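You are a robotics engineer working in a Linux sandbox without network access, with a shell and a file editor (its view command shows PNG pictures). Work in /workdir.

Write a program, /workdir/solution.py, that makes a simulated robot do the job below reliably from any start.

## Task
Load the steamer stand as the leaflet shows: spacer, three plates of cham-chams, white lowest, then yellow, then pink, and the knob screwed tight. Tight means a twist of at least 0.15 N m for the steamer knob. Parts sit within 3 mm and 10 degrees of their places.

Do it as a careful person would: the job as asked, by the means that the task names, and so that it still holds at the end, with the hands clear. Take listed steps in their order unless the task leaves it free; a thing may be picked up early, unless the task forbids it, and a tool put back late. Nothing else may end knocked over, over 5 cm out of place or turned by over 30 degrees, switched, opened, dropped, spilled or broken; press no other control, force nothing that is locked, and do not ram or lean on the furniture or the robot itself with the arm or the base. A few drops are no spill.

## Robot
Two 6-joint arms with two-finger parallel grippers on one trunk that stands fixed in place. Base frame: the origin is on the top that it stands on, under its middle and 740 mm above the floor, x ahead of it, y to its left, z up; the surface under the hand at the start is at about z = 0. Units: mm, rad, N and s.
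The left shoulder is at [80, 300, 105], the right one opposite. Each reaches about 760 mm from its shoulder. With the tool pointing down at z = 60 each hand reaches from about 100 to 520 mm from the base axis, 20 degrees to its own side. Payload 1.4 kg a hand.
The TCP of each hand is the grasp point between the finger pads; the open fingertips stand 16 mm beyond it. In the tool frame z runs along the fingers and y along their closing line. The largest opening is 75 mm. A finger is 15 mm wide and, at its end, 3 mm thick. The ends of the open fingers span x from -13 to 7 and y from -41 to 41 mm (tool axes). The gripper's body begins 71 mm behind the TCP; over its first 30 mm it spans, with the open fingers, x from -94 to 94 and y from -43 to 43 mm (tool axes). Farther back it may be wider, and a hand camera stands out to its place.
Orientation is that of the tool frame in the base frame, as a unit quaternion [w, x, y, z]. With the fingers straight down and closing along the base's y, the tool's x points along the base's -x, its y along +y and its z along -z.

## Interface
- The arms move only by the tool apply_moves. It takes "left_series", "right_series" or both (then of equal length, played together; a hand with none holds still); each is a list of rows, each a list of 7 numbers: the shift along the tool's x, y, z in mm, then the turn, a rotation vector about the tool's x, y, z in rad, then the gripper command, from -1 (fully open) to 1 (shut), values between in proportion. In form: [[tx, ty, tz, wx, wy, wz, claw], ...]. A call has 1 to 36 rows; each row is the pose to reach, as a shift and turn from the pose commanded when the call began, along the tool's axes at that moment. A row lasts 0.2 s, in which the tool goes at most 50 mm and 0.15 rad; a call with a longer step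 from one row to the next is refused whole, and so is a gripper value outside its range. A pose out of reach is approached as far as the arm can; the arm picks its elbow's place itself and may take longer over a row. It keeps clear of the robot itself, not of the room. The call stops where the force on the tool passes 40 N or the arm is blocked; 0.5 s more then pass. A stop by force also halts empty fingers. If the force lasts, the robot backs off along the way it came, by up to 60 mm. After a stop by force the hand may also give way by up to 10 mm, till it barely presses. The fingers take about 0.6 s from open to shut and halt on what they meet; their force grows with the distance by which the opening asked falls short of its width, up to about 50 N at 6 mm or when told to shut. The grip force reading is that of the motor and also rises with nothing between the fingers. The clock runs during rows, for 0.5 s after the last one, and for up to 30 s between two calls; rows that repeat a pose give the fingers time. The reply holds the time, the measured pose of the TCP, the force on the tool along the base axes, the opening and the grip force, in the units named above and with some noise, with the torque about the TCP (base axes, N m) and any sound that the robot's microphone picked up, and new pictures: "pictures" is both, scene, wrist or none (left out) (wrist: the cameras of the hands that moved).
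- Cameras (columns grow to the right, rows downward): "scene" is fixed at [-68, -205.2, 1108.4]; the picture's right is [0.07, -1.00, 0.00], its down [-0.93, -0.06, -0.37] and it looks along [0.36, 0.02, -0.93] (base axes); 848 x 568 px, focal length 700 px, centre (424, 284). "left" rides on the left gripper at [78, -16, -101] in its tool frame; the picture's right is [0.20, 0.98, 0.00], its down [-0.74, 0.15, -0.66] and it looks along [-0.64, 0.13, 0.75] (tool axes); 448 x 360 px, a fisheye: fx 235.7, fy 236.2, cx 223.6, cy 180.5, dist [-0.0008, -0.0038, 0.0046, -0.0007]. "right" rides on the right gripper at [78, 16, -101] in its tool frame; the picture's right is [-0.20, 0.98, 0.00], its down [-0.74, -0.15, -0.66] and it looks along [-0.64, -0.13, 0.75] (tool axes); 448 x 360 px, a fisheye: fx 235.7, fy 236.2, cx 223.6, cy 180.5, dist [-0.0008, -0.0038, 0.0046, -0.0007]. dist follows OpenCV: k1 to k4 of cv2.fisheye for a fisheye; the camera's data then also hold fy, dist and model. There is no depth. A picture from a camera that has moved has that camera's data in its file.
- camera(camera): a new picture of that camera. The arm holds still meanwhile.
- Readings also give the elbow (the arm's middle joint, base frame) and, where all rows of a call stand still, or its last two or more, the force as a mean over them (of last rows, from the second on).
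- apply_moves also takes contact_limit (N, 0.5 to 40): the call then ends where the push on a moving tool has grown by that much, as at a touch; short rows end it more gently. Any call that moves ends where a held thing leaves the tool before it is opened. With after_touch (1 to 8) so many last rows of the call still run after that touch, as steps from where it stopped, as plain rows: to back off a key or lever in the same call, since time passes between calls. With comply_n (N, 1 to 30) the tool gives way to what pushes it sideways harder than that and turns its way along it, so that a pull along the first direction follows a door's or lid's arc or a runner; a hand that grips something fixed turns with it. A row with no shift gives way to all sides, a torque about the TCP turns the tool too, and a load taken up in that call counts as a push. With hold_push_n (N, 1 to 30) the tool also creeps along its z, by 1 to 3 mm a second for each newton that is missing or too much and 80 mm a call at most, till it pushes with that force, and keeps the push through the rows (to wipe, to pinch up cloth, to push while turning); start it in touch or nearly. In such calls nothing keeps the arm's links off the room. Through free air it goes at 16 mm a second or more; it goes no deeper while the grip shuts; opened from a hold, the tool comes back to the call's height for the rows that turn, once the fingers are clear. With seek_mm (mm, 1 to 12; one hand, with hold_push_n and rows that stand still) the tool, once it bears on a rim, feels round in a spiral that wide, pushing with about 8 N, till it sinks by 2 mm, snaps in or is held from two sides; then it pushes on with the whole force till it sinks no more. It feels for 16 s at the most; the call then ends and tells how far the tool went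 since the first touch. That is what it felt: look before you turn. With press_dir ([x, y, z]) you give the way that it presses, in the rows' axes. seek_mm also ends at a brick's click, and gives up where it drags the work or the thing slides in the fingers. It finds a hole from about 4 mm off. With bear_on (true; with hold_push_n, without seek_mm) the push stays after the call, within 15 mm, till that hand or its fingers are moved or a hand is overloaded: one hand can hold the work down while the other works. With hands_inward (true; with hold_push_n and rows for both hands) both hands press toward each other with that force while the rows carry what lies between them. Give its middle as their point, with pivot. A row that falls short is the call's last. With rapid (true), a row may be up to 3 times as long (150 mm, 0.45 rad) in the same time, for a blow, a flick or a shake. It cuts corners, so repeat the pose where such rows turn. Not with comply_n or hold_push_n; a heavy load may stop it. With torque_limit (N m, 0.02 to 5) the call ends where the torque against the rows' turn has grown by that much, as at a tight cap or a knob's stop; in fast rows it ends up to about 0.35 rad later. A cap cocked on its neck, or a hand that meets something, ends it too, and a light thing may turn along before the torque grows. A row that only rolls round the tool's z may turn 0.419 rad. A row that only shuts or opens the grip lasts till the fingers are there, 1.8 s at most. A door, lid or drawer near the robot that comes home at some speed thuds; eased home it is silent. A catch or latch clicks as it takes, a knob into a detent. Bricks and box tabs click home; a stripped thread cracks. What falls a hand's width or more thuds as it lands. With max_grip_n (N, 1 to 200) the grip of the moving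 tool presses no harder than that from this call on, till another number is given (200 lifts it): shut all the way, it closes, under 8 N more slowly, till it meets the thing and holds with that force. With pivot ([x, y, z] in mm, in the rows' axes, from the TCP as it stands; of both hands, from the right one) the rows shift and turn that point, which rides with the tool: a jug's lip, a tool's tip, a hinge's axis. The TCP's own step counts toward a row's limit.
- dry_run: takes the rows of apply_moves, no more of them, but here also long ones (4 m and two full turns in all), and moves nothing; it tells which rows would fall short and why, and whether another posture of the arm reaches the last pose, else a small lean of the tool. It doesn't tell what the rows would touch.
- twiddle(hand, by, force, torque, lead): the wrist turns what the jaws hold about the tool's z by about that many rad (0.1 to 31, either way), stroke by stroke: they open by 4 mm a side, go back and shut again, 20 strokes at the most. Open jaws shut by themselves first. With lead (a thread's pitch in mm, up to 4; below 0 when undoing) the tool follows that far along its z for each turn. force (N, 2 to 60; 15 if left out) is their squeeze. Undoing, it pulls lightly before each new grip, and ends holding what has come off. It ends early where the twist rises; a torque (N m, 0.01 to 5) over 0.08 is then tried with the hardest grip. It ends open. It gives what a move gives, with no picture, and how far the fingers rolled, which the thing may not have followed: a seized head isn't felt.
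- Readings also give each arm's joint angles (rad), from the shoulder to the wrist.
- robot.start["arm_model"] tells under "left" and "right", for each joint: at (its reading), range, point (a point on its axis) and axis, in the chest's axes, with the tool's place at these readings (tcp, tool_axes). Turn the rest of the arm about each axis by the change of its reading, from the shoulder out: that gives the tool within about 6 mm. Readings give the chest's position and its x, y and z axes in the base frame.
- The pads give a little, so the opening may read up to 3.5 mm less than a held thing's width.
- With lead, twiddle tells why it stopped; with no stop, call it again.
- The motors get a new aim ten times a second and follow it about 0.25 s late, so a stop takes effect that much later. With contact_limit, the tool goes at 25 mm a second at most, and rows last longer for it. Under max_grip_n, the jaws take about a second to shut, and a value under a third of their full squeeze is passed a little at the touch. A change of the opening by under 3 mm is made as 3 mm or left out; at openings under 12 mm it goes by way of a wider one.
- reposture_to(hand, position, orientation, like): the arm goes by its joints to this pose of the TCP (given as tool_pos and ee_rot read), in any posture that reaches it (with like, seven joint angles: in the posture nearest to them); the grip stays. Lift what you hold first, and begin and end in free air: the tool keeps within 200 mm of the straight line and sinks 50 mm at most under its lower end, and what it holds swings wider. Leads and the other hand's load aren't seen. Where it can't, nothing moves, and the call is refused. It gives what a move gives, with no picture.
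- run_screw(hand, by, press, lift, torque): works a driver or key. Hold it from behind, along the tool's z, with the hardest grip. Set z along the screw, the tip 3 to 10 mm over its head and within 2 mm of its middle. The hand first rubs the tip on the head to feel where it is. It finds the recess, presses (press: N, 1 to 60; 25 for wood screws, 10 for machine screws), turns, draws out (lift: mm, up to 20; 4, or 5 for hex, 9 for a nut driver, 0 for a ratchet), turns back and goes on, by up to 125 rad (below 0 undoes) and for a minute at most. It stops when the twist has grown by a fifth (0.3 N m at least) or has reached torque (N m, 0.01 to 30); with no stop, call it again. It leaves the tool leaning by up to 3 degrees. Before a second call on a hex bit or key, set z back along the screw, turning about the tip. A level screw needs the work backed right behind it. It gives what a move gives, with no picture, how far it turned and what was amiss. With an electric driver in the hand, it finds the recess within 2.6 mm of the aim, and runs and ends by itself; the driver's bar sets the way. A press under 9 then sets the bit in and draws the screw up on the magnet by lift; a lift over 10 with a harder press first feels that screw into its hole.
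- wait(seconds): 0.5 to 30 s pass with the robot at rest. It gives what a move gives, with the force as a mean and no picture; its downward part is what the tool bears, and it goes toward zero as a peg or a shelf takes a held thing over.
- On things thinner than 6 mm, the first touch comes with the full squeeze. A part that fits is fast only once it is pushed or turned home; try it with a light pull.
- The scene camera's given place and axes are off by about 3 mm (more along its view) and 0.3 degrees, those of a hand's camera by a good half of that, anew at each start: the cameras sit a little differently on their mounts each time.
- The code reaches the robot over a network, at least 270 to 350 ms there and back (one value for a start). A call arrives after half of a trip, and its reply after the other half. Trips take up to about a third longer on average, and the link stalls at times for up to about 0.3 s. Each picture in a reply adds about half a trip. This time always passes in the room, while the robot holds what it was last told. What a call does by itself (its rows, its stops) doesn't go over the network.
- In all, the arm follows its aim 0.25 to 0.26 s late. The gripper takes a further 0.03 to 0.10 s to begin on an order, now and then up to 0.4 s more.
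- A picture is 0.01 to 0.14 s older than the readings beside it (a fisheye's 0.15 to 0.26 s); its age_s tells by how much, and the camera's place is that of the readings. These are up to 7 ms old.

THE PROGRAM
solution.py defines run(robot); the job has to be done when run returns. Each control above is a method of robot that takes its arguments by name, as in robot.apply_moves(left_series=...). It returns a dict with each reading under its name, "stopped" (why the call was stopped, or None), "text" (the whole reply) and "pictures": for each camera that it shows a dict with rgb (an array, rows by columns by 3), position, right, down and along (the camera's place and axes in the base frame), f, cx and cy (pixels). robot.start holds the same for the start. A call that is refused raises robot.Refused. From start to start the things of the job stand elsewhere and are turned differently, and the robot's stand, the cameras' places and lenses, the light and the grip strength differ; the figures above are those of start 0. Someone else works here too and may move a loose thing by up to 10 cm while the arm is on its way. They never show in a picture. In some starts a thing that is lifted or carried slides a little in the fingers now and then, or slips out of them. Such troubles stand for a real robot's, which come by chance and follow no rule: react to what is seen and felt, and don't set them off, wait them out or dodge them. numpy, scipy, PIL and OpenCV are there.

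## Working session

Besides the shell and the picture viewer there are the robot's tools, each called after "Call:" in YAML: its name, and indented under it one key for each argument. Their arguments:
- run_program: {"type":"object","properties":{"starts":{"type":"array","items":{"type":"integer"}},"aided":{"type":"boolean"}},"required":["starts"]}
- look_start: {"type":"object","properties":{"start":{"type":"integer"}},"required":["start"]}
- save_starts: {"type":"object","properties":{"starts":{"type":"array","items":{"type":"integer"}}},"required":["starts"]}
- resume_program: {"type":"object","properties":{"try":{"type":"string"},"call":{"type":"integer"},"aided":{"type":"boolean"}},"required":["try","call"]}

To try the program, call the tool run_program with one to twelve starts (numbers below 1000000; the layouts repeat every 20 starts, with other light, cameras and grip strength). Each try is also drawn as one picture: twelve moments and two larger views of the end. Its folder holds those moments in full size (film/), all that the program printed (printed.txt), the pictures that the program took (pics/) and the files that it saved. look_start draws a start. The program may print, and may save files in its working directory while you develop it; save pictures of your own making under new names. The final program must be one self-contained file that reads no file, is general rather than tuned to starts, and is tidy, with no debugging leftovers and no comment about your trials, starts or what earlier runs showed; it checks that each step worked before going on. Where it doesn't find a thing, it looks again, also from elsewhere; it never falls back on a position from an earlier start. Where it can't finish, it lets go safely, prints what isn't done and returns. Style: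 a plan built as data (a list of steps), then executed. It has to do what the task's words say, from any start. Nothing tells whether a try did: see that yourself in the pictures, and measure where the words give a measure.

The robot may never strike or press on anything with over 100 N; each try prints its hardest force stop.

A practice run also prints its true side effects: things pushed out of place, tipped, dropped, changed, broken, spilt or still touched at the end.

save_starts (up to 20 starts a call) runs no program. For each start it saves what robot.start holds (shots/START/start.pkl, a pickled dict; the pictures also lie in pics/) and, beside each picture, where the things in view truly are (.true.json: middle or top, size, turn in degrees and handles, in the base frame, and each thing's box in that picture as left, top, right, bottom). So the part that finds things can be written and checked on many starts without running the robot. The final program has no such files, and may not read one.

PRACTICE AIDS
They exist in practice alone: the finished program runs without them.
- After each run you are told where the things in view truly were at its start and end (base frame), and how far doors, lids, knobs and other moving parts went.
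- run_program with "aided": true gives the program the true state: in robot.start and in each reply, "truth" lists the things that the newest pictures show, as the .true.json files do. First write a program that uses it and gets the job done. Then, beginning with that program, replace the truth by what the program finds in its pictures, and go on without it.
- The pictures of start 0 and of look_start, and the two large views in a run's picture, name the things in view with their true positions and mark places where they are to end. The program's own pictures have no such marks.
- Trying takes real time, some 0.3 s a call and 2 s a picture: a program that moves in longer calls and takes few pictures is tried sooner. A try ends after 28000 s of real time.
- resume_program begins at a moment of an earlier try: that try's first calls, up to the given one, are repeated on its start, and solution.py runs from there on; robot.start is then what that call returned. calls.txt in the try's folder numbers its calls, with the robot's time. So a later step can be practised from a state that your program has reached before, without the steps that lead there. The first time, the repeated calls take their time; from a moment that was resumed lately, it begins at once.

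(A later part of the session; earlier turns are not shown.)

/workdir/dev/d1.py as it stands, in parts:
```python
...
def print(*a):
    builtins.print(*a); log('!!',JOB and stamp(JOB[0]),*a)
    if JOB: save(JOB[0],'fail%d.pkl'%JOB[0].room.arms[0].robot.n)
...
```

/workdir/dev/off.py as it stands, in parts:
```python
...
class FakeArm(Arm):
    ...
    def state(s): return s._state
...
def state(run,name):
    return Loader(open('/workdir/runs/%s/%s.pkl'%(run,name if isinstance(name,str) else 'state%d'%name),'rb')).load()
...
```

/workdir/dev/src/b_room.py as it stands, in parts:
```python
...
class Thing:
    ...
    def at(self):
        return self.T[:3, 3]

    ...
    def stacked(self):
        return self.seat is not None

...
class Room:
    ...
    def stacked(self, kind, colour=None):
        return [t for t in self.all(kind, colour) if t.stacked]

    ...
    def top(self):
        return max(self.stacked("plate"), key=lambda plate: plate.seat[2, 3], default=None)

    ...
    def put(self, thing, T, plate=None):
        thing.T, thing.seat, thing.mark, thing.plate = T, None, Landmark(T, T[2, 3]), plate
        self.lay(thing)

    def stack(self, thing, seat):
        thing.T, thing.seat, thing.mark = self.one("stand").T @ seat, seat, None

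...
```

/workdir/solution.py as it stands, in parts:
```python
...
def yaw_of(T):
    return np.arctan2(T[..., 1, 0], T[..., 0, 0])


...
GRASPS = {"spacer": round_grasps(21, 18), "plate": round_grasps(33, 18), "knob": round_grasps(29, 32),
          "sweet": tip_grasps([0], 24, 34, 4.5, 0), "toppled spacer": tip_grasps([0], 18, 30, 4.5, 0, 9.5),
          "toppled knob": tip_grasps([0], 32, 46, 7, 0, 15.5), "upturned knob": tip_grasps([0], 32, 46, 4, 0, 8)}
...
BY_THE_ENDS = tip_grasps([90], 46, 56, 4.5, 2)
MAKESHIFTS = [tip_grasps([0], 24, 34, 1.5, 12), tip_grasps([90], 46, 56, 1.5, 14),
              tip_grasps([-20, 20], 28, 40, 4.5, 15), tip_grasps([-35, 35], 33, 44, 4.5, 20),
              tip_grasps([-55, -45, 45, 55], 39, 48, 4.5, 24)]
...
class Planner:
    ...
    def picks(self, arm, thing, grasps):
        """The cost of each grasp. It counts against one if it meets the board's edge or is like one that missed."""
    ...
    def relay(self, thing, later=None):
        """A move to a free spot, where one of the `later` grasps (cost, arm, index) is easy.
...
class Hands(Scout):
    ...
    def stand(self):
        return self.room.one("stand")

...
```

```bash
cd /workdir/dev; cmp ../solution.py sol_069.py && echo "clean version in place"; cat > t144.py <<'E'
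exec(open('off.py').read())
import time
for run in sys.argv[1:]:
  for st,col in((5,'white'),):
    job=state(run,st); room=job.room; out=[]
    for thing in room.stacked('sweet',col):
        seat=thing.seat; room.put(thing,thing.T,room.top); m=job.planner.relay(thing)
        out.append('None' if not m else '%s c%.0f w%d'%(m.arm.side[0],m.cost,m.width))
        if not m: out.append([[round(float(job.planner.picks(a,thing,g).min()),1) for a in job.arms] for g in(GRASPS['sweet'],BY_THE_ENDS,*MAKESHIFTS[:2])])
        room.stack(thing,seat)
    print(run,col,job.stand.at[:2].round(),'y%.0f'%np.degrees(yaw_of(room.top.T)),*out,flush=True)
E
timeout 100 python3 t144.py 068_start22 068_start29 068_start59 068_start124; sed -n '/-- keeping clear/,/-- moving/p' src/c_arm.py | head -48; sed -n '/def put/,/def stack/p' src/b_room.py; sed -n '/^class Thing/,/^class /p' src/b_room.py | head -90
```

```text
clean version in place
068_start22 white [344.  71.] y-4 None [[inf, inf], [inf, inf], [inf, inf], [inf, inf]] l c13 w24 r c14 w24 l c14 w24
068_start29 white [354. 199.] y-102 l c13 w24 l c14 w24 l c13 w24 None [[inf, inf], [inf, inf], [inf, inf], [inf, inf]]
068_start59 white [389. 379.] y-86 None [[inf], [inf], [inf], [inf]] l c13 w24 l c13 w24 l c14 w24
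068_start124 white [ 383. -111.] y-4 r c13 w24 None [[inf, inf], [inf, inf], [inf, inf], [inf, inf]] r c14 w24 l c14 w24
    # -- keeping clear

    def clearance(self, q, opening=None, skip=(), floor=0.0, cargo=None):
        """The least gap to the room, -99 where out of reach. Gaps to what the robot forbids itself count less."""
        q, opening = np.atleast_2d(q), opening or self.width or self.opening
        free, valid = np.full(len(q), -99.0), self.leeway(q) > 0
        if not valid.any():
            return free
        spheres = hand_spheres(self.side, opening)
        if cargo:
            shape = cargo[0].spheres()
            spheres = np.vstack([spheres, np.c_[carry(cargo[1], shape[:, :3]), shape[:, 3]]])
        points, radii, _ = arm_spheres(self.foot, q[valid], spheres)
        own = self.own_clearance(q[valid], spheres)
        free[valid] = np.minimum(self.room.clearance(points, radii, (*skip, self.held), floor),
                                 np.where(own > 1, 2 + own / 4, own - 1))
        return free

    def own_clearance(self, q, spheres):
        """How far the arm is from where the robot, going by its readings, stops to keep clear of itself."""
        other = next(side for side in FOOT if side != self.side)
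        points, radii, places = arm_spheres(pose(FOOT[self.side]), q - self.errors[ZERO], spheres)
        hand, sizes, large = points[:, :len(spheres)], spheres[:, 3] - 12 * (spheres[:, 0] > 25), radii > 12
        gaps = [from_segment(hand, places[:, 1:2], places[:, 2:3]) - sizes - 45, from_foot(hand, self.side) - sizes - 5,
                from_foot(points, other) - radii - 35]
        gaps += [norm(points[:, large] - centre, axis=-1) - radii[large] - size - 20
                 for centre, size in zip(*arm_spheres(pose(FOOT[other]), FOLDED, hand_spheres(other, WIDEST))[:2]) if size > 16]
        gaps += [norm((q[:, None] - refused) * JOINT_REACH, axis=-1) - 30 for refused in self.barred]
        return np.hstack(gaps).min(1)

    def travel_clearance(self, q):
        return self.clearance(q, floor=TRAVEL_FLOOR, cargo=self.held and (self.held, self.hold))

    def route(self, goal):
        """Joint angles to pass through on a clear way to the goal (a lazy road map)."""
        start = self.q
        start = np.where(self.leeway(start) > 0, start, self.inside(start))
        ends = self.travel_clearance(np.array([start, goal]))
        for count in (0, 120, 400):
            share = np.clip(self.rng.uniform(-0.8, 1.8, (count, 1)) + self.rng.normal(0, 0.25, (count, 6)), 0, 1)
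            lift = self.rng.random((count, 1)) * (self.rng.random((count, 6)) * [1, -0.9, -0.9, 1, 0, 0]
                                                  - [0.5, 0, -0.2, 0.5, 0, 0])
            nodes = self.inside(start + share * (goal - start) + lift * (1 + count / 400))
            nodes = np.vstack([start, goal, nodes[self.travel_clearance(nodes) > TRAVEL_GAP + 3]])
            lengths = norm((nodes[:, None] - nodes) * JOINT_REACH, axis=-1) + 30
            passed = set()
            for _ in range(300):
                before = dijkstra(lengths, indices=1, return_predecessors=True)[1]
    def put(self, thing, T, plate=None):
        thing.T, thing.seat, thing.mark, thing.plate = T, None, Landmark(T, T[2, 3]), plate
        self.lay(thing)

    def stack(self, thing, seat):
class Thing:
    """It rests at its `mark`, or is held, or sits at its `seat` in the stand's frame (`seats`: as measured)."""

    def __init__(self, kind, T, colour=None):
        self.kind, self.colour, self.T = kind, colour, T
        self.mark, self.seat, self.seats, self.stops, self.hues, self.plain_sights = None, None, [], [], [], 0
        self.bed, self.plate, self.askew, self.votes = 0.0, None, False, np.zeros(len(ROLLS))

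    def __str__(self):
        return f"{self.colour} cham-cham" if self.colour else self.kind

    @property
    def at(self):
        return self.T[:3, 3]

    @property
    def part(self):
        return LIES[self.kind][0] if self.kind in LIES else self.kind

    @property
    def fallen(self):
        return self.kind != self.part

    @property
    def size(self):
        return 24.0 if self.kind == "sweet" else CYLINDERS[self.kind][0][0]

    @property
    def stacked(self):
        return self.seat is not None

    @property
    def roll(self):
        return 0.0 if self.askew else ROLLS[self.votes.argmax()]

    @property
    def roll_is_sure(self):
        return np.diff(np.sort(self.votes))[-1] >= 12

    def distance(self, points):
        x, y, z = np.moveaxis(carry(inverse(self.T), points), -1, 0)
        if self.kind == "sweet":
            return np.sqrt(np.maximum(np.abs(x) - 11, 0)**2 + y**2 + (1.15 * z)**2) - 12
        if self.kind == "board":
            return outside(outside(np.abs(x) - BOARD_HALF, np.abs(y) - BOARD_HALF), z - BOARD_TOP + 4)
        out = np.hypot(x, y)
        return np.min([outside(out - r, np.maximum(low - z, z - high)) for r, low, high in CYLINDERS[self.kind]], 0)

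    def parts(self):
        """The convex clouds of points that make it up."""
        if self.kind == "sweet":
            return [carry(self.T, CLOUDS["sweet"][::5])]
        return [carry(self.T, turned((r, low), (r, high))) for r, low, high in CYLINDERS.get(self.kind, ())]

    def spheres(self):
        if self.kind == "sweet":
            return np.array([(x, 0, 0, 11) for x in (-12, 0, 12)], float)
        r, low, high = CYLINDERS[self.kind][-1]
        core = [(0, 0, z, r + 1) for z in np.arange(low + r, high, r)]
        r, low, high = CYLINDERS[self.kind][0]
        disc = [(*(out * flat(a))[:2], high / 2, 7) for out in np.arange(r - 6, 20, -18)
                for a in np.linspace(0, 2 * math.pi, int(out / 2.5), endpoint=False)]
        return np.array(core + disc, float)


class Room:
```

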